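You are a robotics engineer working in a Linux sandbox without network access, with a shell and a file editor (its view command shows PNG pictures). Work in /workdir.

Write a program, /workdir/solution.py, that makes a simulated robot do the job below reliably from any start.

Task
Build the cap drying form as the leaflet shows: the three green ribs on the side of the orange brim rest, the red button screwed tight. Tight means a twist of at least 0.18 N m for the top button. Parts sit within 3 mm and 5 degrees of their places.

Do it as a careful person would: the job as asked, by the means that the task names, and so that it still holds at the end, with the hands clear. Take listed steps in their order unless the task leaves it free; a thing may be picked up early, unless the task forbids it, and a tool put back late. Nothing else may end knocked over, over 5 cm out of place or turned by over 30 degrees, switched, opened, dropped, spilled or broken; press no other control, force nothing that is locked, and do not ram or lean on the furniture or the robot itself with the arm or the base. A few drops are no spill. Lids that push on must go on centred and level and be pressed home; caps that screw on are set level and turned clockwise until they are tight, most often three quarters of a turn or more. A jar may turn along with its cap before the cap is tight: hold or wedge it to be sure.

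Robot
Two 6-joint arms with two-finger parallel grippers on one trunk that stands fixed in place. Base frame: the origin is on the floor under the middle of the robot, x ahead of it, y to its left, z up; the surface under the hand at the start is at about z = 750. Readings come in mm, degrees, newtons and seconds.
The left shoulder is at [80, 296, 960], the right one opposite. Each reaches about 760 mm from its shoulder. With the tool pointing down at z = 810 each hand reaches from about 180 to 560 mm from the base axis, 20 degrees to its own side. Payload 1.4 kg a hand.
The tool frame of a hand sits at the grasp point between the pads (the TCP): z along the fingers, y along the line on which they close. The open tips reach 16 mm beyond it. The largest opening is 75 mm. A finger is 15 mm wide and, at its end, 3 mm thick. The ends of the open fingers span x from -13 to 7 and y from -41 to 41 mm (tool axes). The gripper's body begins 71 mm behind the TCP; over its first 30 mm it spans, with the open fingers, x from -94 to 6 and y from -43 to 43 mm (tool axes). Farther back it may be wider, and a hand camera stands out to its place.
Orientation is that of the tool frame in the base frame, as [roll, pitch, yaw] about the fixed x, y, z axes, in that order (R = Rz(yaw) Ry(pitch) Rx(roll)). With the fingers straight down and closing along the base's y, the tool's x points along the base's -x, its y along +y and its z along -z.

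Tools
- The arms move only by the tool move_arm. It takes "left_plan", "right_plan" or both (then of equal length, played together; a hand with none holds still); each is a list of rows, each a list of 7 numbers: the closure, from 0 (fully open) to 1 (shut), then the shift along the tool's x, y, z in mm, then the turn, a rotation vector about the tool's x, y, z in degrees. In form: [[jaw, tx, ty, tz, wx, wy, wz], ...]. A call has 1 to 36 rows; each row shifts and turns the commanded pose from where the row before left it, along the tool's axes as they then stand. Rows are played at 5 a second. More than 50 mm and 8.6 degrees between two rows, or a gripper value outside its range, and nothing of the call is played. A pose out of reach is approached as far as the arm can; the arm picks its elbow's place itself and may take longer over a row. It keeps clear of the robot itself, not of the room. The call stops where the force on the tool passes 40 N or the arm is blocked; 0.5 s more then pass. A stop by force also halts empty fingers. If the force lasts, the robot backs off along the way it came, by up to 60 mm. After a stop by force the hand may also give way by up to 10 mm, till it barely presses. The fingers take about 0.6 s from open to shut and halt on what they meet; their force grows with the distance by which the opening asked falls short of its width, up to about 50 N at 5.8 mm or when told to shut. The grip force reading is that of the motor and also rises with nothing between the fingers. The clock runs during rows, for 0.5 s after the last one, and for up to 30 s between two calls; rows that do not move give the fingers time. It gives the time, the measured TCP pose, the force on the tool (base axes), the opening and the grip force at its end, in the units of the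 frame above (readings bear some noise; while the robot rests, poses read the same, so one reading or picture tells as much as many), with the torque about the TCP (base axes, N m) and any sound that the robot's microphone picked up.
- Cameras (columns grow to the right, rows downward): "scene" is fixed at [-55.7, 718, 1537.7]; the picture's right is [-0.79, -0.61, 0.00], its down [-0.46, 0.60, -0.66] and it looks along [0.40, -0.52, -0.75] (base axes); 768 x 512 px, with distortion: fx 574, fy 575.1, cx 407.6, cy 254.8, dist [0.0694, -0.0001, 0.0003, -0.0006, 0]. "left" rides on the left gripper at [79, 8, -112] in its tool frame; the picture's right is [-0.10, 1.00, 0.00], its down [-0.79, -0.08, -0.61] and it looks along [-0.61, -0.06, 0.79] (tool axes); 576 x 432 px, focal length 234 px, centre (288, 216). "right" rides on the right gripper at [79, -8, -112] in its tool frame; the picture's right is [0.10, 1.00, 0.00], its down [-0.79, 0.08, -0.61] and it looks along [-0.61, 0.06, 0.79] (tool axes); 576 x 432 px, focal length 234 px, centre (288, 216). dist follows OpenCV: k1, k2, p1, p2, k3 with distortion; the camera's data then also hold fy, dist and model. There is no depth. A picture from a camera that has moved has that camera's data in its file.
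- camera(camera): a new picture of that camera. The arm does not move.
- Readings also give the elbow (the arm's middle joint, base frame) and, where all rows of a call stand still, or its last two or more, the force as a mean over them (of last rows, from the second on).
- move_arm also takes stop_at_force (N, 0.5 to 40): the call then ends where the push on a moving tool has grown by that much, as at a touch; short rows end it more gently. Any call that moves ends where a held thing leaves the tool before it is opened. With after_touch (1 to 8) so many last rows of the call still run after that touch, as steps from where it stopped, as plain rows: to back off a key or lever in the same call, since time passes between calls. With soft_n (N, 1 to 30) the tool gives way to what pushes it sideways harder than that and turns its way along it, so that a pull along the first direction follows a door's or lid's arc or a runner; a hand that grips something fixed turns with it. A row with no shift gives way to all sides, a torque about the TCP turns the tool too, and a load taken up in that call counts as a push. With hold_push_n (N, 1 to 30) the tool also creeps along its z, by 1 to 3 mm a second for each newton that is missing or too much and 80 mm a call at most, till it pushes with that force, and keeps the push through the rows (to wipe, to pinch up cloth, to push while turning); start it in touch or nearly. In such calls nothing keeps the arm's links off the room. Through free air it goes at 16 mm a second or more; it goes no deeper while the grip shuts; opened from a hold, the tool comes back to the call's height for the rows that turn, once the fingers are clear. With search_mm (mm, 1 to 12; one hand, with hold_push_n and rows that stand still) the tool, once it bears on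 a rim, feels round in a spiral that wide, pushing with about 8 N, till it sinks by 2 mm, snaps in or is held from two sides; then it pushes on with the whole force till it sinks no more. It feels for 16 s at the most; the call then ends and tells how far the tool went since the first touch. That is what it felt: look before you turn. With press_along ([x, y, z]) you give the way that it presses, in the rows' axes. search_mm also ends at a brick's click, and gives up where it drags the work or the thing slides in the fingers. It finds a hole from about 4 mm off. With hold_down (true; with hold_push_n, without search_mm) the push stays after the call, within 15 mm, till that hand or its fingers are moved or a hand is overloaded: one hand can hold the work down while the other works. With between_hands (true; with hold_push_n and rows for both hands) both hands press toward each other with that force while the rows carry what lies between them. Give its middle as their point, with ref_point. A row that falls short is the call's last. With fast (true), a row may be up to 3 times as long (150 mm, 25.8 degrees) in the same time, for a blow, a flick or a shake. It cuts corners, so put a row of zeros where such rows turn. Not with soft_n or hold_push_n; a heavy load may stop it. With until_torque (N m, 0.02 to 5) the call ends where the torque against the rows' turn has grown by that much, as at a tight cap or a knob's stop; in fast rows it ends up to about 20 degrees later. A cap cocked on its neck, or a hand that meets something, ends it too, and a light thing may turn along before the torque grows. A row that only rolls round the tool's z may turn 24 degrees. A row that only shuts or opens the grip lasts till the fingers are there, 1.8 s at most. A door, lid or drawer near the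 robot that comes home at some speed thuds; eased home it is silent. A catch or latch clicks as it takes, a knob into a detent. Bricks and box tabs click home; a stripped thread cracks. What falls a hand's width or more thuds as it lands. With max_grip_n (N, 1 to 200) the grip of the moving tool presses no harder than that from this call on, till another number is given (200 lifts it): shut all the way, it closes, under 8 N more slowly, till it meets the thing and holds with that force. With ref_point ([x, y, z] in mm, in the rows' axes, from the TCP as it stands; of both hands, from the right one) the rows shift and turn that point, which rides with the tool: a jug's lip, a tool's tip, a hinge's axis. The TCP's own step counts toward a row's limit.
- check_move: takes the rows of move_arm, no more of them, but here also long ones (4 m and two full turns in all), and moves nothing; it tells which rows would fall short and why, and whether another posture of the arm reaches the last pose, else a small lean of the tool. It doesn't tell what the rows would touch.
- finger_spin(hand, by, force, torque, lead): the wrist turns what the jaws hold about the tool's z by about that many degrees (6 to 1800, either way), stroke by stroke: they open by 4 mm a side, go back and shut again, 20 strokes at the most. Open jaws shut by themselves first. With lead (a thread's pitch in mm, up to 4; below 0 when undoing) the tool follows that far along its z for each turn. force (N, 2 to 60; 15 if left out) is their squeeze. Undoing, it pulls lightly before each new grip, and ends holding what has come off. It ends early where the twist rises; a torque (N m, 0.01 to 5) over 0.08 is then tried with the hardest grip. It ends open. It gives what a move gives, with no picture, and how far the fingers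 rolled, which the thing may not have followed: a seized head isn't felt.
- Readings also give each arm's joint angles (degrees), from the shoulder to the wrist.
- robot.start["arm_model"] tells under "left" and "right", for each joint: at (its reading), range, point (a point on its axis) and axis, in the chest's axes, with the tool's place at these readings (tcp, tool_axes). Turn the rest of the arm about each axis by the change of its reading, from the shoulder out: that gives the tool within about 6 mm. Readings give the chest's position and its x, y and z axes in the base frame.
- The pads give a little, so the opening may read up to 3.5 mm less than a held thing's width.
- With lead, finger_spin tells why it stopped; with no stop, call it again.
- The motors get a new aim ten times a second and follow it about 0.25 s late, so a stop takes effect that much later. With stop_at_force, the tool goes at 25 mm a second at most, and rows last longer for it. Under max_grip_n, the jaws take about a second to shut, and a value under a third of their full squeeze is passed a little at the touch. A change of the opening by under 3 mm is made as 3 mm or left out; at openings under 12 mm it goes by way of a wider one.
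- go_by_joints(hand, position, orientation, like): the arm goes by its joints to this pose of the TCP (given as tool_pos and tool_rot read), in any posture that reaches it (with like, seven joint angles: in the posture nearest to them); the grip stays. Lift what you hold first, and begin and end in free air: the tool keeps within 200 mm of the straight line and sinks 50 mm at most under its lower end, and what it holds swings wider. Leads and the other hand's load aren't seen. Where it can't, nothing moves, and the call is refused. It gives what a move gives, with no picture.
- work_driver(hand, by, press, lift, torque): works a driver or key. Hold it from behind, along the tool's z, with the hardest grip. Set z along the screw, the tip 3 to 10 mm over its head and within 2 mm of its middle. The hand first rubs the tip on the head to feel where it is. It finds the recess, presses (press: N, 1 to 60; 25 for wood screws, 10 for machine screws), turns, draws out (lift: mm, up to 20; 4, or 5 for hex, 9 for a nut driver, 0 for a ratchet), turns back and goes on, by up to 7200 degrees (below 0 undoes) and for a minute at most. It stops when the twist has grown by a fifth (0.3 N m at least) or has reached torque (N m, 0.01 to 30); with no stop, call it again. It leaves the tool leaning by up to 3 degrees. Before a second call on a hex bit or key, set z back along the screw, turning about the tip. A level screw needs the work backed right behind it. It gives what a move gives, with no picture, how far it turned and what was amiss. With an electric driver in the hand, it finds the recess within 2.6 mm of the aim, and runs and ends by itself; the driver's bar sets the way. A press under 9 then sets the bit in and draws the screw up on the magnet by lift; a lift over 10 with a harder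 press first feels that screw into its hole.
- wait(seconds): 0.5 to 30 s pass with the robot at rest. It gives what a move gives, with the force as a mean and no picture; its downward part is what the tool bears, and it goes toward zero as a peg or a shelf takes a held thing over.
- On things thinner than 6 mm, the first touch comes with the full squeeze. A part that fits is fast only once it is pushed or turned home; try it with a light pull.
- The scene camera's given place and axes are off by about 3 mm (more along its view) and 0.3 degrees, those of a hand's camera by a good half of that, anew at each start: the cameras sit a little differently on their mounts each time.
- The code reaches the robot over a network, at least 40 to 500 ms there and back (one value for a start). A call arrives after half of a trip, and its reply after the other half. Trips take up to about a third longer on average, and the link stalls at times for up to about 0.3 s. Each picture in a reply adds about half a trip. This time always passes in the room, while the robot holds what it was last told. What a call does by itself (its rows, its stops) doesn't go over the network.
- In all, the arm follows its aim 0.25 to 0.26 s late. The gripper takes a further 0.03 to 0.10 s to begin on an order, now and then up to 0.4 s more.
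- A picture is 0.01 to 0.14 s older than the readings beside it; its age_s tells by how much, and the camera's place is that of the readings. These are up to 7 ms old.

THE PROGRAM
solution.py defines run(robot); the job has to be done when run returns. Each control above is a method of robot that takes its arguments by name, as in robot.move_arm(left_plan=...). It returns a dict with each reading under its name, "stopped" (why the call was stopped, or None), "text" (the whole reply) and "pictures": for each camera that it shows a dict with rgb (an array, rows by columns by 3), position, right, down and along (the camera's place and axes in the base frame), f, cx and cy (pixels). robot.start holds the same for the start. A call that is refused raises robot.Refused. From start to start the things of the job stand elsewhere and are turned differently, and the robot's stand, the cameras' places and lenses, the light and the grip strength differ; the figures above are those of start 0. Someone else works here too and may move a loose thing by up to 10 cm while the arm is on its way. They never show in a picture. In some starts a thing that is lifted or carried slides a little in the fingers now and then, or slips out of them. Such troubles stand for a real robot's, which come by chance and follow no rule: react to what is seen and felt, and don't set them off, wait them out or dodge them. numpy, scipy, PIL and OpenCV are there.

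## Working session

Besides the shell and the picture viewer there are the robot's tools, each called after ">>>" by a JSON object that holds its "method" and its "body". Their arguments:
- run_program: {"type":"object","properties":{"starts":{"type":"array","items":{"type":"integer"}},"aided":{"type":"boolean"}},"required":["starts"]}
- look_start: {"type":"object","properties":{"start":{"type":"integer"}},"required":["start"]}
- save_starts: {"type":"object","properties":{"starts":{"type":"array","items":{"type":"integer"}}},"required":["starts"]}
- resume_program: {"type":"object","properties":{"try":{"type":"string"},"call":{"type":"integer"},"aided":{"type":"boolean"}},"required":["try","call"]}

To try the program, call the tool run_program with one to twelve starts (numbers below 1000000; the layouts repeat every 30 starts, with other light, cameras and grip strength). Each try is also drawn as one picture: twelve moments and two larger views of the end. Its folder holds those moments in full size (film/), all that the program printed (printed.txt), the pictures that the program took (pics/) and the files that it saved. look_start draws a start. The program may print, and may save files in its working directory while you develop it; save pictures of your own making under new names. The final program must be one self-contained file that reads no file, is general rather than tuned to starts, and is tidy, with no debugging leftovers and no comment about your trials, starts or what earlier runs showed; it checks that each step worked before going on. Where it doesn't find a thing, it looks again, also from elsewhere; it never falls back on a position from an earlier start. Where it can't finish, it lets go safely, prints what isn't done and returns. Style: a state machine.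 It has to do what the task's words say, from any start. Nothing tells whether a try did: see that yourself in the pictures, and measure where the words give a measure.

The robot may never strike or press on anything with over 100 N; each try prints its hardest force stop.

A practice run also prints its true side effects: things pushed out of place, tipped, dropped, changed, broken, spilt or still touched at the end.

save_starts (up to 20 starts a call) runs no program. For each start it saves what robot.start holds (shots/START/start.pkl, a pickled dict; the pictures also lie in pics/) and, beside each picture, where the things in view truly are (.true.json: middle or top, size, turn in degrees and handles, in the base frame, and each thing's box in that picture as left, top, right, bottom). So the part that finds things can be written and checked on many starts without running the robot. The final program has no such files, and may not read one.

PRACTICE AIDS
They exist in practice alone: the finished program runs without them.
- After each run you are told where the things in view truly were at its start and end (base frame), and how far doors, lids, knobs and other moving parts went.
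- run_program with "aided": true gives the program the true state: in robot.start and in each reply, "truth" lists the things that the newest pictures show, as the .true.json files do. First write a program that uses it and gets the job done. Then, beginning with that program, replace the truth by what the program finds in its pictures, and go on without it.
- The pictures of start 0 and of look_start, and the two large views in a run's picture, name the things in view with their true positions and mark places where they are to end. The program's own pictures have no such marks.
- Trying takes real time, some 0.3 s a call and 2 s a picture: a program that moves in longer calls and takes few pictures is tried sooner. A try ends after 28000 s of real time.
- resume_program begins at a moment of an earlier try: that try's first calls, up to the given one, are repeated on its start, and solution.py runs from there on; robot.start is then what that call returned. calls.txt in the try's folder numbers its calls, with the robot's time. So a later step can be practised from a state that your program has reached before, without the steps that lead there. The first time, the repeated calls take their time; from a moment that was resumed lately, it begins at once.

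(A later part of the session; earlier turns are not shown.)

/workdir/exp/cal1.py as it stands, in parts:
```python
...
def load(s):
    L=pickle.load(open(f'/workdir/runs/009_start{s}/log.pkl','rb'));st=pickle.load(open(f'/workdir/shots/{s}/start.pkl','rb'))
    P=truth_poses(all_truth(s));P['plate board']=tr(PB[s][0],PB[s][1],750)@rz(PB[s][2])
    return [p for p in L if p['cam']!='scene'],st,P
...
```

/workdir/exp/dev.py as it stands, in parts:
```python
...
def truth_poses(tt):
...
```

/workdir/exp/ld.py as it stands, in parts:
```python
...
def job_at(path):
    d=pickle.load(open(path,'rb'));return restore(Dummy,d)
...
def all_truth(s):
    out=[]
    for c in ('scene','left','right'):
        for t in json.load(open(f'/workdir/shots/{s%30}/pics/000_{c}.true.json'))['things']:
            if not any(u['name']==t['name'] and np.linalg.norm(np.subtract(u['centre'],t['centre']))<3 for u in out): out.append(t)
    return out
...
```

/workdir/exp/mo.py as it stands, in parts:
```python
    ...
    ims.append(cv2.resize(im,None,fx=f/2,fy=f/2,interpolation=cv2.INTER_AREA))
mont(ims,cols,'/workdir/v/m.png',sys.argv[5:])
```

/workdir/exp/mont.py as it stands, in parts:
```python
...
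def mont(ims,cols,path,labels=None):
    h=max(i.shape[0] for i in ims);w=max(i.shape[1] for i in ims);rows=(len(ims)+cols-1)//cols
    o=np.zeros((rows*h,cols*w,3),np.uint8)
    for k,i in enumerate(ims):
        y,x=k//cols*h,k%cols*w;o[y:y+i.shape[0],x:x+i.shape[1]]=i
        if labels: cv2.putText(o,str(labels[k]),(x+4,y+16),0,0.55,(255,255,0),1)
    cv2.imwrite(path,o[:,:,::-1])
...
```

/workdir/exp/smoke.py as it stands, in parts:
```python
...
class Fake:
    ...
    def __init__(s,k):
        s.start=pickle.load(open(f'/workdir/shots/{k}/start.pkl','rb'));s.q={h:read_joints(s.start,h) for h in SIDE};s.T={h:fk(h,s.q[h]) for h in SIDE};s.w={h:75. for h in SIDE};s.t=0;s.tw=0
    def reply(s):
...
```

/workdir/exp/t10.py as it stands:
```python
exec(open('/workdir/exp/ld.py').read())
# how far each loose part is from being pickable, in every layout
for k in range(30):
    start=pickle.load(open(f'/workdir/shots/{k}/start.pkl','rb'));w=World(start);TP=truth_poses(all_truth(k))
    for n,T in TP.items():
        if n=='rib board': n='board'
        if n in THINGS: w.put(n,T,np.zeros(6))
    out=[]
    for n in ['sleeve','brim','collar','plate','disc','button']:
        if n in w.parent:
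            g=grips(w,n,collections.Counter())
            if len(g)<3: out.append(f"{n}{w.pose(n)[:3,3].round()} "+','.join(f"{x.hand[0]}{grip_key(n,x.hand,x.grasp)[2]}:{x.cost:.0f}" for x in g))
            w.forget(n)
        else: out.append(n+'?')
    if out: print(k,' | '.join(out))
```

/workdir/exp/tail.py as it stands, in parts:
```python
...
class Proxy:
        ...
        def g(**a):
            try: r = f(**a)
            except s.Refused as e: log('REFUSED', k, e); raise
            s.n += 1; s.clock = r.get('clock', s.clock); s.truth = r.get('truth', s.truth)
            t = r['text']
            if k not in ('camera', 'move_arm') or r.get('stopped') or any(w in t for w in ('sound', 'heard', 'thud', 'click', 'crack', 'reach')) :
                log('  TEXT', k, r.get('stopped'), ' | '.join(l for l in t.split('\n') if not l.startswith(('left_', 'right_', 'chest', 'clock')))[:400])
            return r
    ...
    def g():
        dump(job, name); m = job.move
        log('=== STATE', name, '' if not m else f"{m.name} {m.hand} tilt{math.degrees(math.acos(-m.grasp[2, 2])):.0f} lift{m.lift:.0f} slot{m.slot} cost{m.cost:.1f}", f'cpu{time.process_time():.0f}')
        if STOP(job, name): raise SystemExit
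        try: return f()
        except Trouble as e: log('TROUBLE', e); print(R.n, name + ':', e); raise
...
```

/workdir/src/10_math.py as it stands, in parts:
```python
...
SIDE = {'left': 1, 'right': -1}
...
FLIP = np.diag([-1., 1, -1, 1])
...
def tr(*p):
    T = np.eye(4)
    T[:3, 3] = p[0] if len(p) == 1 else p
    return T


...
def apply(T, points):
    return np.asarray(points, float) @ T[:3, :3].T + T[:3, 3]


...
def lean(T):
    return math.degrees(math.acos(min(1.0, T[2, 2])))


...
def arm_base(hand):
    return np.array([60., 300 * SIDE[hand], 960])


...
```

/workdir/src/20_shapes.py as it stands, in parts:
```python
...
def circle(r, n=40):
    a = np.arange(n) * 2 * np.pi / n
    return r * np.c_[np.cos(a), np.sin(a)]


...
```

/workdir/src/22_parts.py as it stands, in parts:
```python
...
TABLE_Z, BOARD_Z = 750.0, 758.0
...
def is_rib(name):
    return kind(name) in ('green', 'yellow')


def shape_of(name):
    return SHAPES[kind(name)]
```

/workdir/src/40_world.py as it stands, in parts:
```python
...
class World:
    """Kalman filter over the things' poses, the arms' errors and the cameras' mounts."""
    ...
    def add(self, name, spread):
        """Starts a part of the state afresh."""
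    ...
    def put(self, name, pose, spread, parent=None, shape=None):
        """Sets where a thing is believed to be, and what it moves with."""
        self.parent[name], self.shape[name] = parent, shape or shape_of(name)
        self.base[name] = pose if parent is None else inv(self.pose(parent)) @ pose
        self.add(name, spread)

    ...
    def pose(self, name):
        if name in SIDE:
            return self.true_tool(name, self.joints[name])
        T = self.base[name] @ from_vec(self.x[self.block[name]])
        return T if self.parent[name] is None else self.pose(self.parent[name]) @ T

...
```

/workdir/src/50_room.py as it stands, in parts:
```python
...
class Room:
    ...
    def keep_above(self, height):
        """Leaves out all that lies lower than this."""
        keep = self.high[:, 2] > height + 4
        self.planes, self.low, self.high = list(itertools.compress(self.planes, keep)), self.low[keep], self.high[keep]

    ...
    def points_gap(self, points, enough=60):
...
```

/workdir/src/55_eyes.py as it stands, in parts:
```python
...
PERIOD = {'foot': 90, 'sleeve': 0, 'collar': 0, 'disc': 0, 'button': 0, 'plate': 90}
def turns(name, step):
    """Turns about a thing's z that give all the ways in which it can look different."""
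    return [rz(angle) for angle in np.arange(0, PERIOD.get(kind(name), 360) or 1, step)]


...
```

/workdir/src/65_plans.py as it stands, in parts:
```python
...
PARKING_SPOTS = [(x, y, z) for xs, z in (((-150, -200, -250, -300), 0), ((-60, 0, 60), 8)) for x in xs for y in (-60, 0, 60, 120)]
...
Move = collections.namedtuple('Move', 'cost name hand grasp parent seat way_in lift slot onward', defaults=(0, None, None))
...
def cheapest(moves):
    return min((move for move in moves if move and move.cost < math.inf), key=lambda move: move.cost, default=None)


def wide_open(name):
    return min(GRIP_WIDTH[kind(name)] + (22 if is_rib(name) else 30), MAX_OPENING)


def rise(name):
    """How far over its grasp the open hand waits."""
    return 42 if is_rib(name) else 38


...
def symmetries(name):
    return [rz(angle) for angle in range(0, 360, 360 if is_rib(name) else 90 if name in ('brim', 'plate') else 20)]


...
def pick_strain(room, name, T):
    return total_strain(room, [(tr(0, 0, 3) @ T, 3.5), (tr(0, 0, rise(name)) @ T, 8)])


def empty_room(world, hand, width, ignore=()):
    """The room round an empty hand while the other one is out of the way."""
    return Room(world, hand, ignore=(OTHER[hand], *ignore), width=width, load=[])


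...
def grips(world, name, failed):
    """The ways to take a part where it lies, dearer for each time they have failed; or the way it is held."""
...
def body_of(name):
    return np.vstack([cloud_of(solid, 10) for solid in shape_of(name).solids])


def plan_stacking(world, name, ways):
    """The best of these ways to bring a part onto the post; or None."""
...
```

```bash
cd /workdir && cat src/40_world.py src/55_eyes.py
```

```text
# ---------------------------------------------------------------- the estimate of the world

MIN_EDGE_POINTS, MAX_SURPRISE = 12, 6.0
EDGE_NOISE, EDGE_BIAS, EDGE_COUNT = 0.4, 0.15, 40

# An arm's errors: six joint offsets, the wrist's sag, a shift of its base and the slack in its first gear.
ARM_SPREAD = np.array([0.7, 0.5, 0.5, 2.8, 1.6, 3.5, 0.3, 1.8, 1.8, 2.2, 0.08])
ARM_MEAN = np.array([0, 0, 0, 0, 0, 0, 0.35, 0, 0, -1.3, 0])
DRIFT_SPREAD, DRIFT_LENGTH = np.array([0.7, 0.7, 0.7, 0.22, 0.22, 0.22]), 25.0
WRIST_MASSES = [(3, 0.45, [20, 0, -50]), (4, 0.4, [0, 0, 0]), (5, 0.7, [-5, 0, -70])]


def error_terms(hand, q):
    """How the true joint angles differ from the readings for each of the arm's errors."""
    frames, terms = chain(hand, q), np.eye(6, len(ARM_SPREAD))
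    forward = unit(-SIDE[hand] * q[0])
    terms[3, 6] = sum(0.00981 * mass * (apply(frames[k], centre) - frames[3][:3, 3]) @ forward
                      for k, mass, centre in WRIST_MASSES)
    terms[0, 10] = 1
    return terms


@functools.lru_cache(maxsize=None)
def base_terms(hand):
    """How the arm's base seems shifted for each of its errors; the readings are nearly true ahead of the shoulder."""
    q = ik(hand, tool(arm_base(hand) + [340, 0, -110], 0, 0))
    terms = np.eye(3, len(ARM_SPREAD), 7)
    terms[:, :7] = -jacobian(hand, chain(hand, q))[:3] @ error_terms(hand, q)[:, :7]
    return terms


def spatial(T):
    """Maps a small local shift and turn (mm, degrees) of the frame T to a twist about the origin."""
    R, G = T[:3, :3], np.zeros((6, 6))
    G[:3, :3] = R
    G[3:, 3:] = np.radians(R)
    G[:3, 3:] = np.cross(T[:3, 3], G[3:, 3:].T).T
    return G


def visible(picture, C, points, occluders):
    shown = np.ones(len(points), bool)
    for owner, F, solid, margin in occluders:
        back = inv(F)
        eye = apply(back, C[:3, 3])
        if shown.any() and (owner != picture.name or solid.distance(eye[None])[0] > 5):
            shown[shown] = ~solid.hides(eye, apply(back, points[shown]), margin)
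    return shown


Fit = collections.namedtuple('Fit', 'score surprise count state gained')


class Edges:
    """The points of a thing's edges that a camera should see."""


class World:
    """Kalman filter over the things' poses, the arms' errors and the cameras' mounts."""

    def __init__(self, reply):
        self.block, self.x, self.P = {}, np.zeros(0), np.zeros((0, 0))
        self.parent, self.base = {}, {}
        self.joints, self.width, self.mount, self.shape = {}, {}, {}, {}
        self.add('scene', [2.5, 2.5, 5, 0.25, 0.25, 0.25])
        for hand in SIDE:
            self.add(hand + ' arm', ARM_SPREAD)
            self.x[self.block[hand + ' arm']] = ARM_MEAN
            self.add(hand + ' drift', DRIFT_SPREAD)
            self.add(hand + ' mount', [1.5, 1.5, 2.5, 0.2, 0.2, 0.2])
            self.mount[hand] = inv(read_pose(reply, hand)) @ Picture(hand, reply['pictures'][hand]).given
        self.follow(reply)

    def add(self, name, spread):
        """Starts a part of the state afresh."""
        if name not in self.block:
            n, m = len(self.x), len(spread)
            self.block[name] = slice(n, n + m)
            self.x, self.P = np.pad(self.x, (0, m)), np.pad(self.P, (0, m))
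        b = self.block[name]
        self.x[b], self.P[b, :], self.P[:, b] = 0, 0, 0
        self.P[b, b] = np.diag(np.square(spread, dtype=float))

    def loosen(self, name, spread, frame=None):
        """Adds doubt about where a thing is: in its own axes, or about the origin and in the axes of a frame."""
        A = np.eye(6) if frame is None else np.linalg.solve(spatial(self.pose(name)), spatial(frame))
        self.P[self.block[name], self.block[name]] += A @ np.diag(np.square(spread, dtype=float)) @ A.T

    def put(self, name, pose, spread, parent=None, shape=None):
        """Sets where a thing is believed to be, and what it moves with."""
        self.parent[name], self.shape[name] = parent, shape or shape_of(name)
        self.base[name] = pose if parent is None else inv(self.pose(parent)) @ pose
        self.add(name, spread)

    def rebase(self, name, parent, turn_=np.eye(4)):
        """Makes a thing move with another from now on, and keeps what is known of it. Its frame may be turned."""
        pose, G = self.pose(name) @ turn_, self.twists(name) - (0 if parent is None else self.twists(parent))
        M = np.eye(len(self.x))
        M[self.block[name]] = np.linalg.solve(spatial(pose), G)
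        self.parent[name], self.base[name] = parent, pose if parent is None else inv(self.pose(parent)) @ pose
        self.x[self.block[name]], self.P = 0, M @ self.P @ M.T

    def confine(self, name, other, pose, frame, spread):
        """Takes in that another thing holds this one at the pose, within the spread about and along a frame's axes."""
        G = np.linalg.solve(spatial(frame), self.twists(name) - self.twists(other))
        gain = np.linalg.solve(G @ self.P @ G.T + np.diag(np.square(spread)), G @ self.P).T
        self.x = self.x + gain @ to_vec(inv(frame) @ pose @ inv(self.pose(name)) @ frame)
        self.P = self.P - gain @ G @ self.P

    def twin(self):
        """A copy to try things on."""
        twin = copy.copy(self)
        vars(twin).update({key: value.copy() for key, value in vars(self).items()})
        return twin

    def forget(self, name):
        for child in [child for child in self.parent if self.parent[child] == name]:
            self.forget(child)
        self.parent.pop(name, None)

    def fade(self, block, keep, spread):
        self.x[block] *= keep
        self.P[block, :] *= keep
        self.P[:, block] *= keep
        self.P[block, block] += np.diag(np.square(spread) * (1 - keep * keep))

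    def follow(self, reply, moved=None):
        """Takes in new readings after a hand has moved."""
        for hand in SIDE:
            self.turn_joints(hand, read_joints(reply, hand), hand == moved)
            self.width[hand] = reply[hand + '_gripper_width']

    def turn_joints(self, hand, q, shaken=True):
        """The part of a hand's error that its model misses fades as it travels."""
        keep = math.exp(-np.linalg.norm(q - self.joints.get(hand, q)) / DRIFT_LENGTH)
        self.fade(self.block[hand + ' drift'], keep, DRIFT_SPREAD)
        if shaken:
            self.fade(slice(self.block[hand + ' arm'].stop - 1, self.block[hand + ' arm'].stop), 0.5, ARM_SPREAD[-1:])
        self.joints[hand] = q

    def reading_for(self, hand, T):
        """The joint readings at which the tool truly has this pose, or None."""
        asked = T
        for _ in range(3):
            q = ik(hand, asked)
            if q is None:
                return None
            asked = asked @ inv(self.true_tool(hand, q)) @ T
        return ik(hand, asked)

    def holder(self, name):
        """The hand or the loose thing that the named thing moves with in the end."""
        return name if self.parent.get(name) is None else self.holder(self.parent[name])

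    def true_chain(self, hand, q):
        errors = self.x[self.block[hand + ' arm']]
        shift = tr(base_terms(hand) @ errors)
        return [shift @ F for F in chain(hand, q + error_terms(hand, q) @ errors)]

    def true_tool(self, hand, q):
        return self.true_chain(hand, q)[-1] @ from_vec(self.x[self.block[hand + ' drift']])

    def pose(self, name):
        if name in SIDE:
            return self.true_tool(name, self.joints[name])
        T = self.base[name] @ from_vec(self.x[self.block[name]])
        return T if self.parent[name] is None else self.pose(self.parent[name]) @ T

    def twists(self, name):
        """How the named frame moves with the state."""
        if name in SIDE:
            G, frames = np.zeros((6, len(self.x))), self.true_chain(name, self.joints[name])
            axes = np.radians(joint_axes(name, frames))
            per_joint = np.c_[np.cross([F[:3, 3] for F in frames[:6]], axes), axes].T
            G[:, self.block[name + ' arm']] = per_joint @ error_terms(name, self.joints[name])
            G[:3, self.block[name + ' arm']] += base_terms(name)
            G[:, self.block[name + ' drift']] = spatial(frames[-1])
            return G
        G = np.zeros((6, len(self.x))) if self.parent[name] is None else self.twists(self.parent[name])
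        G[:, self.block[name]] += spatial(self.pose(name))
        return G

    def camera(self, picture):
        """The camera's pose, and how it moves with the state."""
        if picture.name in SIDE:
            b, G = self.block[picture.name + ' mount'], self.twists(picture.name)
            C = self.pose(picture.name) @ self.mount[picture.name] @ from_vec(self.x[b])
        else:
            b, G = self.block['scene'], np.zeros((6, len(self.x)))
            C = picture.given @ from_vec(self.x[b])
        G[:, b] += spatial(C)
        return C, G

    def doubt(self, name, other, frame):
        """The covariance of a thing's pose relative to another, about the origin and in the axes of a frame."""
        G = np.linalg.solve(spatial(frame), self.twists(name) - self.twists(other))
        return G @ self.P @ G.T

    def occluders(self):
        """(name, pose, solid, margin) of all that can hide something."""
        out = [('shelf', np.eye(4), SHELF, 0.0)]
        for name in self.parent:
            T = self.pose(name)
            out += [(name, T, solid, -0.4) for solid in self.shape[name].solids]
        for hand in SIDE:
            frames, T = self.true_chain(hand, self.joints[hand]), self.pose(hand)
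            out += [(hand, T @ place, solid, 1.5) for place, solid in hand_solids(hand, self.width[hand])]
            out += [(hand, frames[k], solid, 3.0) for k, solid in LINKS]
        return out

    @staticmethod
    def edges(shape, T, picture, C, occluders):
        """The edge points of a shape at the pose T that the camera at C should see."""
        sight = normalised(apply(inv(T), C[:3, 3]) - shape.points)
        first, second = (shape.first * sight).sum(1), (shape.second * sight).sum(1)
        outline = (first > 0) != (second > 0)
        pick = np.flatnonzero(outline | (shape.sharp & (first > 0) & (second > 0)))
        local = inv(C) @ T
        X = apply(local, shape.points[pick])
        pixel = picture.project(X)
        tangent = picture.project(X + 0.1 * shape.along[pick] @ local[:3, :3].T) - pixel
        span = np.linalg.norm(tangent, axis=1) * 10 * shape.length[pick]
        keep = (X[:, 2] > 25) & picture.inside(pixel) & (np.diff(np.floor(np.cumsum(span) / 2.5), prepend=0) > 0)
        pick, X, pixel, tangent = pick[keep], X[keep], pixel[keep], tangent[keep]
        world = apply(C, X)
        shown = visible(picture, C, world, occluders)
        edges = Edges()
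        pick, X, edges.pixel, edges.world = pick[shown], X[shown], pixel[shown], world[shown]
        normal = normalised(tangent[shown][:, ::-1] * [1, -1])
        rim = np.where((np.abs(shape.first[pick, 2]) < 0.5)[:, None], shape.first[pick], shape.second[pick])
        outward = np.where(shape.hole[pick, None], rim, shape.first[pick] + shape.second[pick])
        bulge = picture.project(X + 0.1 * outward @ local[:3, :3].T) - edges.pixel
        edges.normal = normal * np.where((bulge * normal).sum(1) < 0, -1, 1)[:, None]
        edges.index, edges.paint, edges.bounding = pick, shape.paint[pick], (outline | shape.hole)[pick]
        flow = np.stack([np.c_[np.tile(axis, (len(X), 1)), -(X[:, :2] @ axis) / X[:, 2]] / X[:, 2:] @ C[:3, :3].T
                         for axis in np.diag(picture.focal)], 1)
        edges.flow = np.dstack([flow, np.cross(edges.world[:, None], flow)])
        edges.jacobian = np.einsum('ij,ijk->ik', edges.normal, edges.flow)
        return edges

    def view(self, picture, name):
        """The thing's edges in the picture, and how it moves relative to the camera with the state."""
        C, camera = self.camera(picture)
        return self.edges(self.shape[name], self.pose(name), picture, C, self.occluders()), self.twists(name) - camera

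    def starts(self, picture, edges, G):
        """Likely displacements of the edge points, from a coarse search as wide as the estimate's doubt."""
        values, vectors = np.linalg.eigh(G @ self.P @ G.T)
        modes = edges.flow @ (vectors * np.sqrt(values.clip(0)))
        doubt = np.sqrt((modes ** 2).sum(-1)).max()
        if doubt < 1.2:
            return [np.zeros(2)], doubt
        u, sizes, _ = np.linalg.svd((modes - modes.mean(0)).reshape(-1, 6), full_matrices=False)
        warps = [np.zeros_like(edges.pixel)]
        for mode in (u * sizes).T[:2].reshape(2, -1, 2):
            size = np.sqrt((mode ** 2).sum(1).mean())
            if size > 1.2:
                warps = [warp + share * mode for warp in warps
                         for share in ((0, -0.8, 0.8, -1.7, 1.7) if size > 3 else (0, -1.3, 1.3))]
        reach = 2 * math.ceil(min(3 * np.sqrt((modes.mean(0) ** 2).sum(-1)).max() + 1, 44) / 2)
        return picture.best_shifts(edges, reach, warps, 3), doubt

    def refine(self, picture, name, edges, G, shift, spreads):
        """Fits the edges from one start, changing nothing."""
        start = self.x.copy()
        for spread in spreads:
            offset, quality = picture.measure(edges, shift, spread)
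            J = np.c_[edges.jacobian, edges.bounding]
            target = offset + edges.jacobian @ G @ (self.x - start)
            miss = offset - (edges.normal * shift).sum(1)
            PG = self.P @ G.T
            prior = np.pad(G @ PG, (0, 1))
            prior[6, 6] = EDGE_BIAS ** 2
            for scale in (spread, 0.5 * spread, 0.4 * spread):
                weight = quality / (1 + (miss / scale) ** 2) ** 2
                weight = weight / EDGE_NOISE ** 2 / (1 + weight.sum() / EDGE_COUNT)
                H = J.T @ (weight[:, None] * J)
                gain = np.linalg.solve(np.eye(7) + H @ prior, np.c_[H, J.T @ (weight * target)])
                miss = target - J @ prior @ gain[:, 7]
            score = float((np.minimum(quality / 0.25, 1) * np.exp(-0.5 * (miss / 0.7) ** 2)).mean())
            self.x = start + PG @ gain[:6, 7]
            (edges, G), shift = self.view(picture, name), np.zeros(2)
            if len(edges.index) < MIN_EDGE_POINTS:
                score = 0.0
                break
        state, self.x = self.x, start
        surprise = math.sqrt(max(gain[:6, 7] @ prior[:6, :6] @ gain[:6, 7], 0))
        return Fit(score if surprise < MAX_SURPRISE else 0.0, surprise, len(miss), state, PG @ gain[:6, :6] @ PG.T)

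    def fit(self, picture, name, near=False):
        """The best fit of a thing to the picture, or None if too little of it is in view.
        With near, it is looked for only within a few pixels."""
        edges, G = self.view(picture, name)
        if len(edges.index) < MIN_EDGE_POINTS:
            return None
        shifts, doubt = (picture.best_shifts(edges, 4, [np.zeros(2)], 1), 3) if near else self.starts(picture, edges, G)
        spreads = (3.0, 2.0, 1.5, 1.0, 1.0) if doubt > 2.5 else (1.5, 1.0, 1.0)
        fits = [self.refine(picture, name, edges, G, shift, spreads) for shift in shifts or [np.zeros(2)]]
        return max(fits, key=lambda fit: fit.score - 0.005 * fit.surprise ** 2)

    def foresee(self, picture, names):
        """Lessens the doubt as much as good fits of these things to such a picture would."""
        (C, camera), occluders = self.camera(picture), self.occluders()
        for name in names:
            edges = self.edges(self.shape[name], self.pose(name), picture, C, occluders)
            if len(edges.index) >= 2 * MIN_EDGE_POINTS:
                G, J = self.twists(name) - camera, np.c_[edges.jacobian, edges.bounding]
                PG, H = self.P @ G.T, J.T @ J / EDGE_NOISE ** 2 / (2 + len(J) / EDGE_COUNT)
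                prior = np.pad(G @ PG, (0, 1))
                prior[6, 6] = EDGE_BIAS ** 2
                self.P = self.P - PG @ np.linalg.solve(np.eye(7) + H @ prior, H)[:6, :6] @ PG.T

    def accept(self, fit):
        self.x, self.P = fit.state, self.P - (fit.gained + fit.gained.T) / 2


# ---------------------------------------------------------------- looking and finding

FAIR_FIT, GOOD_FIT, SURE_FIT = 0.42, 0.5, 0.68
DULL_PAINTS = ('slate', 'black', 'white')
WORK_AREA = np.array([[150, -450], [820, 760]])
TABLE_POINTS = at_height(grid(420, 20) * [0.45, 1] + [440, 130], TABLE_Z)
SQUARE_TURNS = np.arange(0, 90, 3)
PERIOD = {'foot': 90, 'sleeve': 0, 'collar': 0, 'disc': 0, 'button': 0, 'plate': 90}


def turns(name, step):
    """Turns about a thing's z that give all the ways in which it can look different."""
    return [rz(angle) for angle in np.arange(0, PERIOD.get(kind(name), 360) or 1, step)]


def resting_poses(name, anyhow):
    """Poses in which a thing may lie at the origin, and the doubt that goes with them: as it is laid out, or anyhow."""
    level = name in ('board', 'foot')
    poses = [tr(0, 0, TABLE_Z if level else BOARD_Z) @ T for T in turns(name, 15 if name == 'foot' else 8)]
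    if level or not anyhow:
        return poses, np.add(sideways(name, 30, 6), [0, 0, 1, 0.25, 0.25, 0])
    poses = [tr(0, 0, -4) @ T for T in poses]
    if is_rib(name):
        poses = [T @ tr(0, 0, 3) @ rx(side) for T in poses for side in (90, -90)]
    elif not PERIOD.get(name, 360):
        poses += [tr(0, 0, BOARD_Z) @ rz(angle) @ rx(25) for angle in range(0, 360, 45)]
    return poses, np.add(sideways(name, 30, 6), [0, 0, 5, 4, 4, 0])


def sideways(name, shift, turn_):
    """Doubt about a thing that may have slid and turned on what it rests on."""
    return [shift, shift, 0, 0, 0, turn_ if PERIOD.get(kind(name), 360) else 0]


def good(fit):
    return fit is not None and fit.score >= (GOOD_FIT if fit.surprise > 2.5 else FAIR_FIT)


def merit(fit):
    return fit.score - 0.005 * fit.surprise ** 2 if fit else 0.0


class Eyes:
    def __init__(self, robot, world):
        self.robot, self.world = robot, world
        self.table_samples, self.votes = collections.defaultdict(list), {}

    def picture(self, camera, data=None):
        picture = Picture(camera, data or self.robot.camera(camera=camera)['pictures'][camera])
        samples = self.table_samples[camera]
        if sum(map(len, samples)) < 3000:
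            samples.append(self.table_in(picture))
        colours = np.vstack(samples)
        picture.balance(np.median(colours if len(colours) else picture.raw.reshape(-1, 3), 0))
        return picture

    def table_in(self, picture):
        """Colours of the bare table: the bluer, middling bright part of what is seen at its level."""
        C = self.world.camera(picture)[0]
        X = apply(inv(C), TABLE_POINTS)
        pixels = picture.project(X)
        shown = (X[:, 2] > 50) & picture.inside(pixels, 30)
        shown[shown] = visible(picture, C, TABLE_POINTS[shown], self.world.occluders())
        if shown.sum() < 40:
            return np.zeros((0, 3))
        colours = picture.sample(picture.raw, pixels[shown][:, None])[:, 0]
        tones = tone(colours / 90)
        middle = np.median(tones[:, 0])
        blueness = np.where(np.abs(tones[:, 0] - middle) < 0.5, tones[:, 2] - tones[:, 1], -9)
        return colours[blueness > np.percentile(blueness, 85) - 0.12]

    def update(self, picture, names):
        """Fits the named things to the picture. Returns the fits; None for what is hidden."""
        return [self.track(picture, name) for name in names]

    def track(self, picture, name):
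        """Fits a thing to the picture, also if the camera is off or the thing has slid on the table or in the jaws."""
        world, holder = self.world, self.world.holder(name)
        fit, cause = world.fit(picture, name), None
        slid = (name, [4, 0, 4, 0, 8, 0], world.pose(holder)) if holder in SIDE else (holder, sideways(holder, 9, 4))
        for doubt in [(picture.name + ' drift', 2 * DRIFT_SPREAD)] * (holder != picture.name) + [slid]:
            if fit and (fit.score < 0.55 or fit.surprise > 3.5):
                twin = world.twin()
                twin.loosen(*doubt)
                other = twin.fit(picture, name)
                if merit(other) >= max(SURE_FIT, merit(fit) + 0.03):
                    fit, cause = other, doubt
        if cause:
            world.loosen(*cause)
        if good(fit):
            world.accept(fit)
        elif fit and fit.count < max(0.5 * len(self.own_edges(picture, name, world.shape[name], world.pose(name)).index), 18):
            return None
        return fit

    def own_edges(self, picture, name, shape, T, others=()):
        """The edges of a shape at the pose T that neither it nor the others hide."""
        own = [(name, T, solid, -0.4) for solid in shape.solids]
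        return self.world.edges(shape, T, picture, self.world.camera(picture)[0], own + list(others))

    def reconsider(self, picture, name, changes, spread):
        """Tries other poses of a thing, and keeps the best if it is clearly seen."""
        merits = []
        for change in changes:
            twin = self.world.twin()
            twin.rebase(name, twin.parent[name], change)
            twin.loosen(name, spread)
            merits.append(merit(twin.fit(picture, name)))
        best = int(np.argmax(merits))
        if merits[best] >= (SURE_FIT if best else GOOD_FIT):
            self.world.rebase(name, self.world.parent[name], changes[best])
            self.world.loosen(name, spread)

    def tell_turn(self, picture, name):
        """Gathers evidence on how the square part of the foot or the plate is turned. Returns whether that has
        changed the belief."""
        world, support = self.world, []
        T, others = world.pose(name), [body for body in world.occluders() if body[0] != name]
        for angle in SQUARE_TURNS:
            edges = self.own_edges(picture, name, SQUARE_PARTS[name], T @ rz(angle - yaw(T)), others)
            offset, quality = picture.measure(edges, np.zeros(2), 1.0) if len(edges.index) > 4 else np.zeros((2, 0))
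            support.append((np.minimum(quality / 0.25, 1) * np.exp(-2 * offset ** 2) - 0.35).sum())
        self.votes[name] = self.votes.get(name, 0) + np.array(support)
        changes = np.array([0, 45] if name == 'plate' else range(-42, 46, 3))
        change = changes[np.interp(yaw(T) + changes, SQUARE_TURNS, self.votes[name], period=90).argmax()]
        if abs(change) > 6:
            world.rebase(name, world.parent[name], rz(change))
            world.loosen(name, sideways(name, 0.5, 1 if name == 'plate' else 4))
        return abs(change) > 6

    def seeds(self, picture, C, shape, height):
        """Places on the table where the picture shows about the right amount of the shape's paints."""
        corners = np.vstack([solid.corners for solid in shape.solids])
        size = math.sqrt(np.ptp(corners[:, 0]) * np.ptp(corners[:, 1]))
        paints = [paint for paint in np.unique(shape.paint) if PAINTS[paint] != 'metal']
        found = []
        for pixel, area in picture.blobs(paints, 3 if size < 80 else 15):
            point = self.on_level(picture, C, pixel, height)
            share = area / (size * picture.focal[0] / np.linalg.norm(point - C[:3, 3])) ** 2
            if 0.06 < share < 4 and self.in_work_area(point):
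                found.append((abs(math.log(share / 0.8)), point))
        return [point for _, point in sorted(found, key=lambda seed: seed[0])[:4]]

    @staticmethod
    def on_level(picture, C, pixel, height):
        ray = C[:3, :3] @ picture.ray(pixel)
        return C[:3, 3] + ray * (height - C[2, 3]) / min(ray[2], -0.01)

    def in_work_area(self, point):
        if not ((point[:2] > WORK_AREA[0]) & (point[:2] < WORK_AREA[1])).all():
            return False
        return 'board' not in self.world.parent or all(
            solid.distance(apply(inv(self.world.pose('board')), [point]))[0] > -10 for solid in KEEP_OUT)

    def search(self, picture, name, rests, spread, shape=None):
        """Looks for a thing anywhere in the picture, lying in one of these poses but for a shift along the table.
        Returns the fit if it is found."""
        world, shape = self.world, shape or shape_of(name)
        world.forget(name)
        C, others = world.camera(picture)[0], world.occluders()
        middle = shape.points[shape.paint != PAINTS.index('metal')].mean(0)
        height, shifts = apply(rests[0], middle)[2], grid(24, 3.0)

        def guesses(seeds, poses):
            found = []
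            for seed, rest in itertools.product(seeds, poses):
                edges = self.own_edges(picture, name, shape, tr(*(seed - apply(rest, middle))[:2], 0) @ rest)
                if len(edges.index) >= MIN_EDGE_POINTS:
                    scores = picture.rate_shifts(edges, 0, shifts, 2.5)
                    pixel = picture.project(apply(inv(C), seed)) + shifts[scores.argmax()]
                    point = self.on_level(picture, C, pixel, height)
                    if picture.inside(pixel, 25) and self.in_work_area(point) and all(
                            solid.distance(apply(inv(F), [point]))[0] > 0 for _, F, solid, _ in others):
                        found.append((scores.max(), point, tr(*(point - apply(rest, middle))[:2], 0) @ rest))
            return sorted(found, key=lambda guess: -guess[0])

        seeds = self.seeds(picture, C, shape, height)
        if PAINTS[shape.paint[0]] in DULL_PAINTS:
            points = np.array([self.on_level(picture, C, pixel, height) for pixel in grid(400, 44) + picture.centre
                               if picture.inside(pixel, 20)])
            points = [point for point in points[visible(picture, C, points, others)] if self.in_work_area(point)]
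            seeds += [point for _, point, _ in guesses(points, rests[::len(rests) // 3 + 1])[:4]]
        fits, tried = [], []
        for _, _, T in guesses(seeds, rests):
            if len(tried) < 6 and all(np.abs(to_vec(inv(T) @ other)).max() > 7 for other in tried):
                tried.append(T)
                world.put(name, T, spread, shape=shape)
                fit = world.fit(picture, name, near=True)
                if fit and fit.count > 0.55 * len(self.own_edges(picture, name, shape, T).index):
                    fits.append((fit, T))
        world.forget(name)
        fit, T = max(fits, key=lambda entry: merit(entry[0]), default=(None, None))
        if fit is None or fit.score < SURE_FIT:
            return None
        world.put(name, T, spread, shape=shape)
        world.accept(fit)
        self.votes.pop(name, None)
        return fit
```

```bash
cd /workdir && export OMP_NUM_THREADS=1 OPENBLAS_NUM_THREADS=1; time python3 exp/t10.py; grep -h -E "STATE|TROUBLE" /tmp/smoke/6/log.txt | head -20;  grep -h -E "STATE|TROUBLE" /tmp/smoke/9/log.txt | sed -n 15,40p
```

```text
1 disc[501. -87. 758.] r12:5
2 sleeve[ 571. -213.  758.] r12:5,r20:4 | button[ 666. -245.  758.] r54:8
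3 button[394. -61. 758.] l12:5,r12:5
4 collar[ 628. -113.  747.] 
5 sleeve[527.  36. 758.] l20:5 | disc[540. 105. 758.] l12:5,l20:4
6 collar[579. -97. 747.]  | button[ 443. -202.  758.] r12:4
7 collar[ 504. -245.  758.] r12:4,r20:6
8 button[492. -84. 758.] r12:5
9 collar[ 547. -176.  758.] r12:5
10 button[ 491. -106.  758.] r12:5
11 sleeve[ 496. -129.  758.] r12:4,r20:4
13 button[493.  -8. 758.] r12:7
15 button[507. -29. 758.] r12:6,r20:6
19 sleeve[ 441. -105.  758.] r12:4
24 sleeve[ 494. -162.  758.] r12:4
25 button[ 479. -210.  758.] r12:4,r20:5
26 button[429. -19. 758.] 
29 brim[184. 284. 758.]  | button[397. -72. 758.] l12:5,r12:4
   0     0 === STATE begin  cpu0
   6    13 === STATE survey  cpu0
  53   161 === STATE plan  cpu4
  53   161 === STATE take_post  cpu4
  65   191 === STATE drag foot left tilt45 lift0 slotNone cost12.8 cpu4
  73   213 === STATE plan foot left tilt45 lift0 slotNone cost12.8 cpu5
  73   213 TROUBLE no way to bring the sleeve part to its place
  73   213 === STATE recover  cpu5
  73   213 === STATE survey  cpu5
  76   226 === STATE plan  cpu5
  76   226 TROUBLE no way to bring the sleeve part to its place
  76   226 === STATE recover  cpu5
  76   226 === STATE survey  cpu5
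  78   229 === STATE plan  cpu5
  78   229 TROUBLE no way to bring the sleeve part to its place
  78   229 === STATE recover  cpu5
  78   229 === STATE survey  cpu5
  80   233 === STATE plan  cpu6
  80   233 TROUBLE no way to bring the sleeve part to its place
  80   233 === STATE recover  cpu6
  76   214 === STATE pick brim left tilt48 lift45 slotNone cost10.7 cpu4
  86   243 === STATE carry brim left tilt48 lift45 slotNone cost10.7 cpu4
  88   251 === STATE align brim left tilt48 lift45 slotNone cost10.7 cpu4
  98   268 === STATE insert brim left tilt48 lift45 slotNone cost10.7 cpu5
 100   275 === STATE lower brim left tilt48 lift45 slotNone cost10.7 cpu5
 103   288 === STATE release brim left tilt48 lift45 slotNone cost10.7 cpu5
 108   305 === STATE verify brim left tilt48 lift45 slotNone cost10.7 cpu5
 109   305 === STATE plan brim left tilt48 lift45 slotNone cost10.7 cpu5
 109   305 TROUBLE no way to bring the collar part to its place
 109   305 === STATE recover  cpu6
 109   305 === STATE survey  cpu6
 112   319 === STATE plan  cpu6
 112   319 TROUBLE no way to bring the collar part to its place
 112   319 === STATE recover  cpu6
 112   319 === STATE survey  cpu6
 114   322 === STATE plan  cpu6
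 114   322 TROUBLE no way to bring the collar part to its place
 114   322 === STATE recover  cpu6
 114   322 === STATE survey  cpu6
 116   325 === STATE plan  cpu6
 116   325 TROUBLE no way to bring the collar part to its place
 116   325 === STATE recover  cpu7
 116   325 === STATE survey  cpu7
 118   329 === STATE plan  cpu7
 118   329 TROUBLE no way to bring the collar part to its place
 118   329 === STATE recover  cpu7
real	0m16.050s
user	0m15.816s
sys	0m0.116s
```

```bash
cd /workdir && ls shots/6/pics; cat exp/mont.py | head -40; cat exp/dev.py; python3 - <<'E'
import json
for s in (4,6,9):
    print(s)
    seen=set()
    for c in ('scene','left','right'):
        for t in json.load(open(f'/workdir/shots/{s}/pics/000_{c}.true.json'))['things']:
            if t['name'] in seen or 'rib' in t['name'] and 'board' not in t['name']: continue
            seen.add(t['name']); print('  ',t['name'],t.get('centre'),t.get('size'),t.get('turn'), {k:v for k,v in t.items() if k not in('name','centre','size','turn','box')} if 'collar' in t['name'] else '')
E
```

```text
000_left.json
000_left.png
000_left.true.json
000_right.json
000_right.png
000_right.true.json
000_scene.json
000_scene.png
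000_scene.true.json
import cv2, numpy as np
def bright(im):
    im=im.astype(np.float32);return np.clip(255*(im/np.percentile(im,99.5))**0.75,0,255).astype(np.uint8)
def mont(ims,cols,path,labels=None):
    h=max(i.shape[0] for i in ims);w=max(i.shape[1] for i in ims);rows=(len(ims)+cols-1)//cols
    o=np.zeros((rows*h,cols*w,3),np.uint8)
    for k,i in enumerate(ims):
        y,x=k//cols*h,k%cols*w;o[y:y+i.shape[0],x:x+i.shape[1]]=i
        if labels: cv2.putText(o,str(labels[k]),(x+4,y+16),0,0.55,(255,255,0),1)
    cv2.imwrite(path,o[:,:,::-1])
def crop(im,x0,y0,x1,y1,f): return cv2.resize(im[y0:y1,x0:x1],None,fx=f,fy=f,interpolation=cv2.INTER_CUBIC)
NAMES={'form foot':'foot','long sleeve':'sleeve','short collar':'collar','crown disc':'disc','top button':'button','band plate':'plate','brim rest':'brim','green rib':'green','yellow rib':'yellow','rib board':'board'}
def truth_poses(tt):
    out={};ribs=[]
    for t in tt:
        n=NAMES.get(t['name'])
        if n is None: continue
        T=tr(t['centre'][0],t['centre'][1],t['foot_top_z'][0])@rz(t['yaw'])
        if n in('green','yellow'): ribs.append((n,T@tr(-52.5,0,12)));continue
        if n=='brim': T=T@rz(-90)@tr(-61.5,0,0)
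        out[n]=T
    if 'board' not in out and ribs:
        out['board']=min((T for n,T in ribs if n=='green'),key=lambda T:T[0,3])@inv(HOLDERS[0])
    if 'board' in out:
        for n,H in zip(RIBS,HOLDERS): out[n]=out['board']@H
    return out
def bright(im):
    im=im.astype(np.float32);return np.clip(255*(im/np.percentile(im,99.5))**0.75,0,255).astype(np.uint8)
def draw(w,pic,names,f=2,solids=False):
    im=cv2.resize(bright(pic.raw),None,fx=f,fy=f,interpolation=cv2.INTER_CUBIC);C=w.camera(pic)[0];oc=w.occluders()
    for n in names:
        e=w.edges(w.shape[n],w.pose(n),pic,C,oc)
        if len(e.index)==0: continue
        off,q=pic.measure(e,np.zeros(2),1.0)
        for p,o,qq in zip(e.pixel,off,q):
            cv2.circle(im,tuple(np.int32(((p+.5)*f-.5)*8)),7,(0,255,0) if abs(o)<.8 and qq>.2 else (255,0,0),-1,cv2.LINE_AA,3)
    if solids:
        for o,F,s,m in oc:
            X=apply(inv(C)@F,s.corners)
            if o in SIDE and X[:,2].min()>10: cv2.polylines(im,[cv2.convexHull(np.int32((pic.project(X)+.5)*f))],True,(0,255,255),1)
    return im
4
   form foot [464.0, 122.0, 864.0] [150.0, 150.0, 227.0] None 
   long sleeve [612.0, -183.0, 783.0] [28.0, 27.0, 50.0] None 
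   brim rest [365.0, 381.0, 775.0] [112.0, 153.0, 34.0] None 
   short collar [628.0, -113.0, 764.0] [32.0, 30.0, 16.0] None {'yaw': 62.0, 'tilt': 29, 'foot_top_z': [747.0, 782.0]}
   band plate [534.0, 358.0, 776.0] [178.0, 178.0, 36.0] None 
   crown disc [544.0, -47.0, 763.0] [52.0, 51.0, 10.0] None 
   top button [517.0, -179.0, 767.0] [28.0, 28.0, 18.0] None 
   rib board [460.0, -120.0, 760.0] [200.0, 325.0, 21.0] None 
6
   form foot [521.0, 74.0, 864.0] [150.0, 150.0, 227.0] None 
   long sleeve [472.0, -143.0, 783.0] [28.0, 27.0, 50.0] None 
   brim rest [315.0, 283.0, 775.0] [112.0, 153.0, 34.0] None 
   short collar [579.0, -97.0, 764.0] [32.0, 30.0, 16.0] None {'yaw': -57.0, 'tilt': 25, 'foot_top_z': [747.0, 780.0]}
   band plate [504.0, 316.0, 776.0] [178.0, 178.0, 36.0] None 
   crown disc [569.0, -213.0, 763.0] [52.0, 51.0, 10.0] None 
   top button [443.0, -202.0, 767.0] [28.0, 28.0, 18.0] None 
   rib board [410.0, -170.0, 760.0] [200.0, 325.0, 21.0] None 
9
   form foot [594.0, 67.0, 864.0] [150.0, 150.0, 227.0] None 
   long sleeve [556.0, -233.0, 783.0] [28.0, 27.0, 50.0] None 
   brim rest [407.0, 304.0, 775.0] [112.0, 153.0, 34.0] None 
   short collar [547.0, -176.0, 766.0] [32.0, 30.0, 16.0] None {'yaw': 94.0, 'tilt': 0, 'foot_top_z': [758.0, 774.0]}
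   band plate [576.0, 302.0, 776.0] [178.0, 178.0, 36.0] None 
   crown disc [615.0, -198.0, 763.0] [52.0, 51.0, 10.0] None 
   top button [585.0, -125.0, 767.0] [28.0, 28.0, 18.0] None 
   rib board [510.0, -170.0, 760.0] [200.0, 325.0, 21.0] None 
```

```bash
cd /workdir && cat > exp/t11.py <<'E'
exec(open('/workdir/exp/ld.py').read())
ims=[]
for k in map(int,sys.argv[1:]):
    start=pickle.load(open(f'/workdir/shots/{k}/start.pkl','rb'));w=World(start);TP=truth_poses(all_truth(k))
    im=np.full((620,500,3),255,np.uint8)
    def px(p): return np.int32(np.c_[(450-p[:,1])*0.6,(800-p[:,0])*0.6]*1.0)
    for n,T in TP.items():
        for s in shape_of(n).solids:
            cv2.polylines(im,[cv2.convexHull(px(apply(T,s.corners)))],True,(0,0,0),1)
        if not is_rib(n): cv2.putText(im,n,tuple(int(v) for v in px(T[None,:3,3])[0]),0,0.4,(255,0,0),1)
    for h in SIDE: cv2.circle(im,tuple(int(v) for v in px(arm_base(h)[None])[0]),40,(0,0,255),1)
    ims.append(im[:480])
mont(ims,3,'/workdir/v/m.png',sys.argv[1:])
E
python3 exp/t11.py 4 6 9 26 29 19
```

```text
(no output)
```

View /workdir/v/m.png

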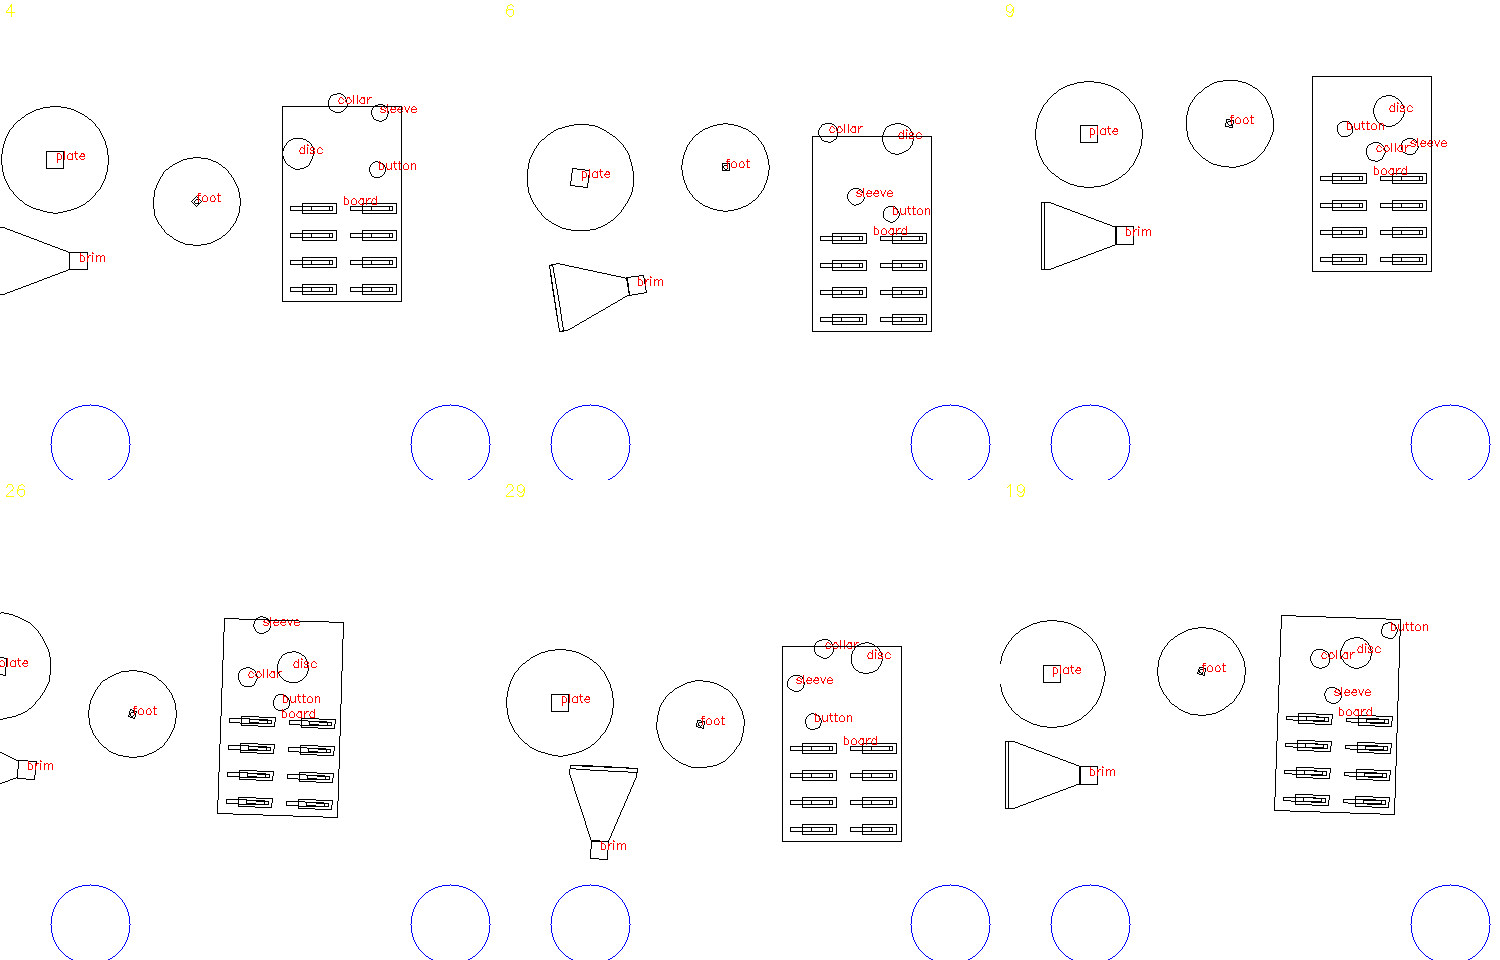

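```bash
cd /workdir && export OMP_NUM_THREADS=1 OPENBLAS_NUM_THREADS=1; cat > exp/t12.py <<'E'
exec(open('/workdir/exp/ld.py').read())
J=job_at(sys.argv[1]);w=J.world;name=sys.argv[2]
print({n:w.pose(n)[:3,3].round() for n in w.parent if not is_rib(n)})
ways=grips(w,name,collections.Counter());print([(g.hand,round(lean(g.grasp@FLIP)),round(g.cost,1)) for g in ways])
print('stack',plan_stacking(w,name,ways))
board=w.pose('board');around = empty_room(w, 'left', 0, [name, 'left']);around.floor = 0;around.keep_above(BOARD_Z)
rooms = {hand: empty_room(w, hand, wide_open(name), [name]) for hand in SIDE}
spins = symmetries(name)[::2] if not PERIOD.get(name, 360) else [np.eye(4)]
for spot, S in itertools.product(PARKING_SPOTS, turns(name, 45)):
    points = apply(tr(spot) @ S, body_of(name));x, y = points[:, 0], points[:, 1]
    level = np.abs(x).max() < 97 and y.max() < 160 if spot[2] else -350 < x.min() and x.max() < -112
    gap=around.points_gap(apply(board, points));place=tr(spot)@S
    if not level or gap<25: continue
    move = cheapest(Move(cost + pick_strain(rooms[hand], name, board @ place @ S @ grasp), name, hand, grasp, 'board', place @ S, tr(0, 0, rise(name))) for cost, hand, grasp in ways for S in spins)
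    twin = w.twin();twin.put(name, board @ place, np.zeros(6));g=grips(twin, name, collections.Counter());m=plan_stacking(twin,name,g)
    print(spot,(board@place)[:2,3].round(),move and (move.hand,round(move.cost,1)),' '.join(f'{x.hand[0]}{lean(x.grasp@FLIP):.0f}' for x in g),m and (m.hand,round(m.cost,1)))
E
ls /tmp/smoke/6/st | head -8; python3 exp/t12.py /tmp/smoke/6/st/0073.pkl sleeve; python3 exp/t12.py /tmp/smoke/9/st/0109.pkl collar
```

```text
0000.pkl
0006.pkl
0053.pkl
0065.pkl
0073.pkl
0076.pkl
0078.pkl
0080.pkl
{'board': array([ 455., -170.,  750.]), 'plate': array([504., 316., 758.]), 'brim': array([325., 222., 758.]), 'foot': array([341.,  66., 750.]), 'sleeve': array([ 472., -143.,  758.]), 'disc': array([ 569., -213.,  758.]), 'collar': array([579., -97., 747.]), 'button': array([ 443., -202.,  758.])}
[]
stack None
(-150, 0, 0) [455. -20.] None l12 l20 l28 l36 l42 l48 l54 r12 r20 r28 r36 r42 r48 r54 ('left', np.float64(12.6))
(-150, 60, 0) [515. -20.] None l20 l28 l36 l42 l48 l54 r20 r28 r36 r42 r48 r54 ('left', np.float64(12.2))
(-150, 120, 0) [575. -20.] None l36 l42 l48 l54 r28 r36 r42 r48 r54 ('left', np.float64(12.2))
(-200, 0, 0) [455.  30.] None l12 l20 l28 l36 l42 l48 l54 r12 r20 r28 r36 r42 r48 r54 ('left', np.float64(12.2))
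(-200, 60, 0) [515.  30.] None l20 l28 l36 l42 l48 l54 r28 r36 r42 r48 r54 ('right', np.float64(11.8))
(-200, 120, 0) [575.  30.] None l28 l36 l42 l48 l54 r36 r42 r48 r54 ('left', np.float64(11.9))
(-250, 0, 0) [455.  80.] None l12 l20 l28 l36 l42 l48 l54 r20 r28 r36 r42 r48 r54 ('right', np.float64(11.8))
(-250, 60, 0) [515.  80.] None l12 l20 l28 l36 l42 l48 l54 r28 r36 r42 r48 r54 ('left', np.float64(11.8))
(-250, 120, 0) [575.  80.] None l20 l28 l36 l42 l48 l54 r42 r48 r54 ('left', np.float64(11.9))
(-300, 0, 0) [455. 130.] None l12 l20 l28 l36 l42 l48 l54 r28 r36 r42 r48 r54 ('left', np.float64(12.1))
(-300, 60, 0) [515. 130.] None l12 l20 l28 l36 l42 l48 l54 r36 r42 r48 r54 ('left', np.float64(11.9))
(-300, 120, 0) [575. 130.] None l20 l28 l36 l42 l48 l54 r48 r54 ('left', np.float64(11.9))
(-60, 60, 8) [ 515. -110.] None l48 l54 l62 r12 r20 r28 r36 r42 r48 r54 r62 ('left', np.float64(7.9))
(0, 60, 8) [ 515. -170.] None l62 r12 r20 r28 r36 r42 r48 ('left', np.float64(9.7))
{'board': array([ 510., -170.,  750.]), 'plate': array([576., 302., 758.]), 'brim': array([385.,  65., 816.]), 'foot': array([385.,  65., 750.]), 'sleeve': array([385.,  65., 766.]), 'disc': array([ 615., -198.,  758.]), 'collar': array([ 547., -176.,  758.]), 'button': array([ 585., -125.,  758.])}
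[('right', 12, np.float64(5.3))]
stack None
(-150, 0, 0) [510. -20.] None l20 l28 l36 r20 r28 r36 r42 r48 ('right', np.float64(10.3))
(-150, 60, 0) [570. -20.] None l36 l42 l48 l54 r28 r36 r42 r48 ('right', np.float64(10.2))
(-150, 120, 0) [630. -20.] None l42 l48 l54 r42 r48 r54 ('left', np.float64(9.4))
(-200, 0, 0) [510.  30.] None l12 l20 l28 l36 l42 l48 l54 r20 r28 r36 r42 r48 ('right', np.float64(9.9))
(-200, 60, 0) [570.  30.] None l28 l36 l42 l48 l54 r36 r42 r48 ('right', np.float64(9.6))
(-200, 120, 0) [630.  30.] None l42 l48 l54 r48 r54 ('right', np.float64(9.3))
(-250, 0, 0) [510.  80.] None l12 l20 l28 l42 l48 l54 r28 r42 r48 r54 ('right', np.float64(10.3))
(-250, 60, 0) [570.  80.] None l20 l28 l36 l42 l48 l54 r42 r48 r54 ('right', np.float64(9.2))
(-250, 120, 0) [630.  80.] None l36 l42 l48 l54 r54 ('right', np.float64(9.8))
(-300, 0, 0) [510. 130.] None  None
(-300, 60, 0) [570. 130.] None l20 l28 l36 r54 ('right', np.float64(11.1))
(-300, 120, 0) [630. 130.] None l28 l36 l42 l48 l54 ('left', np.float64(8.9))
```

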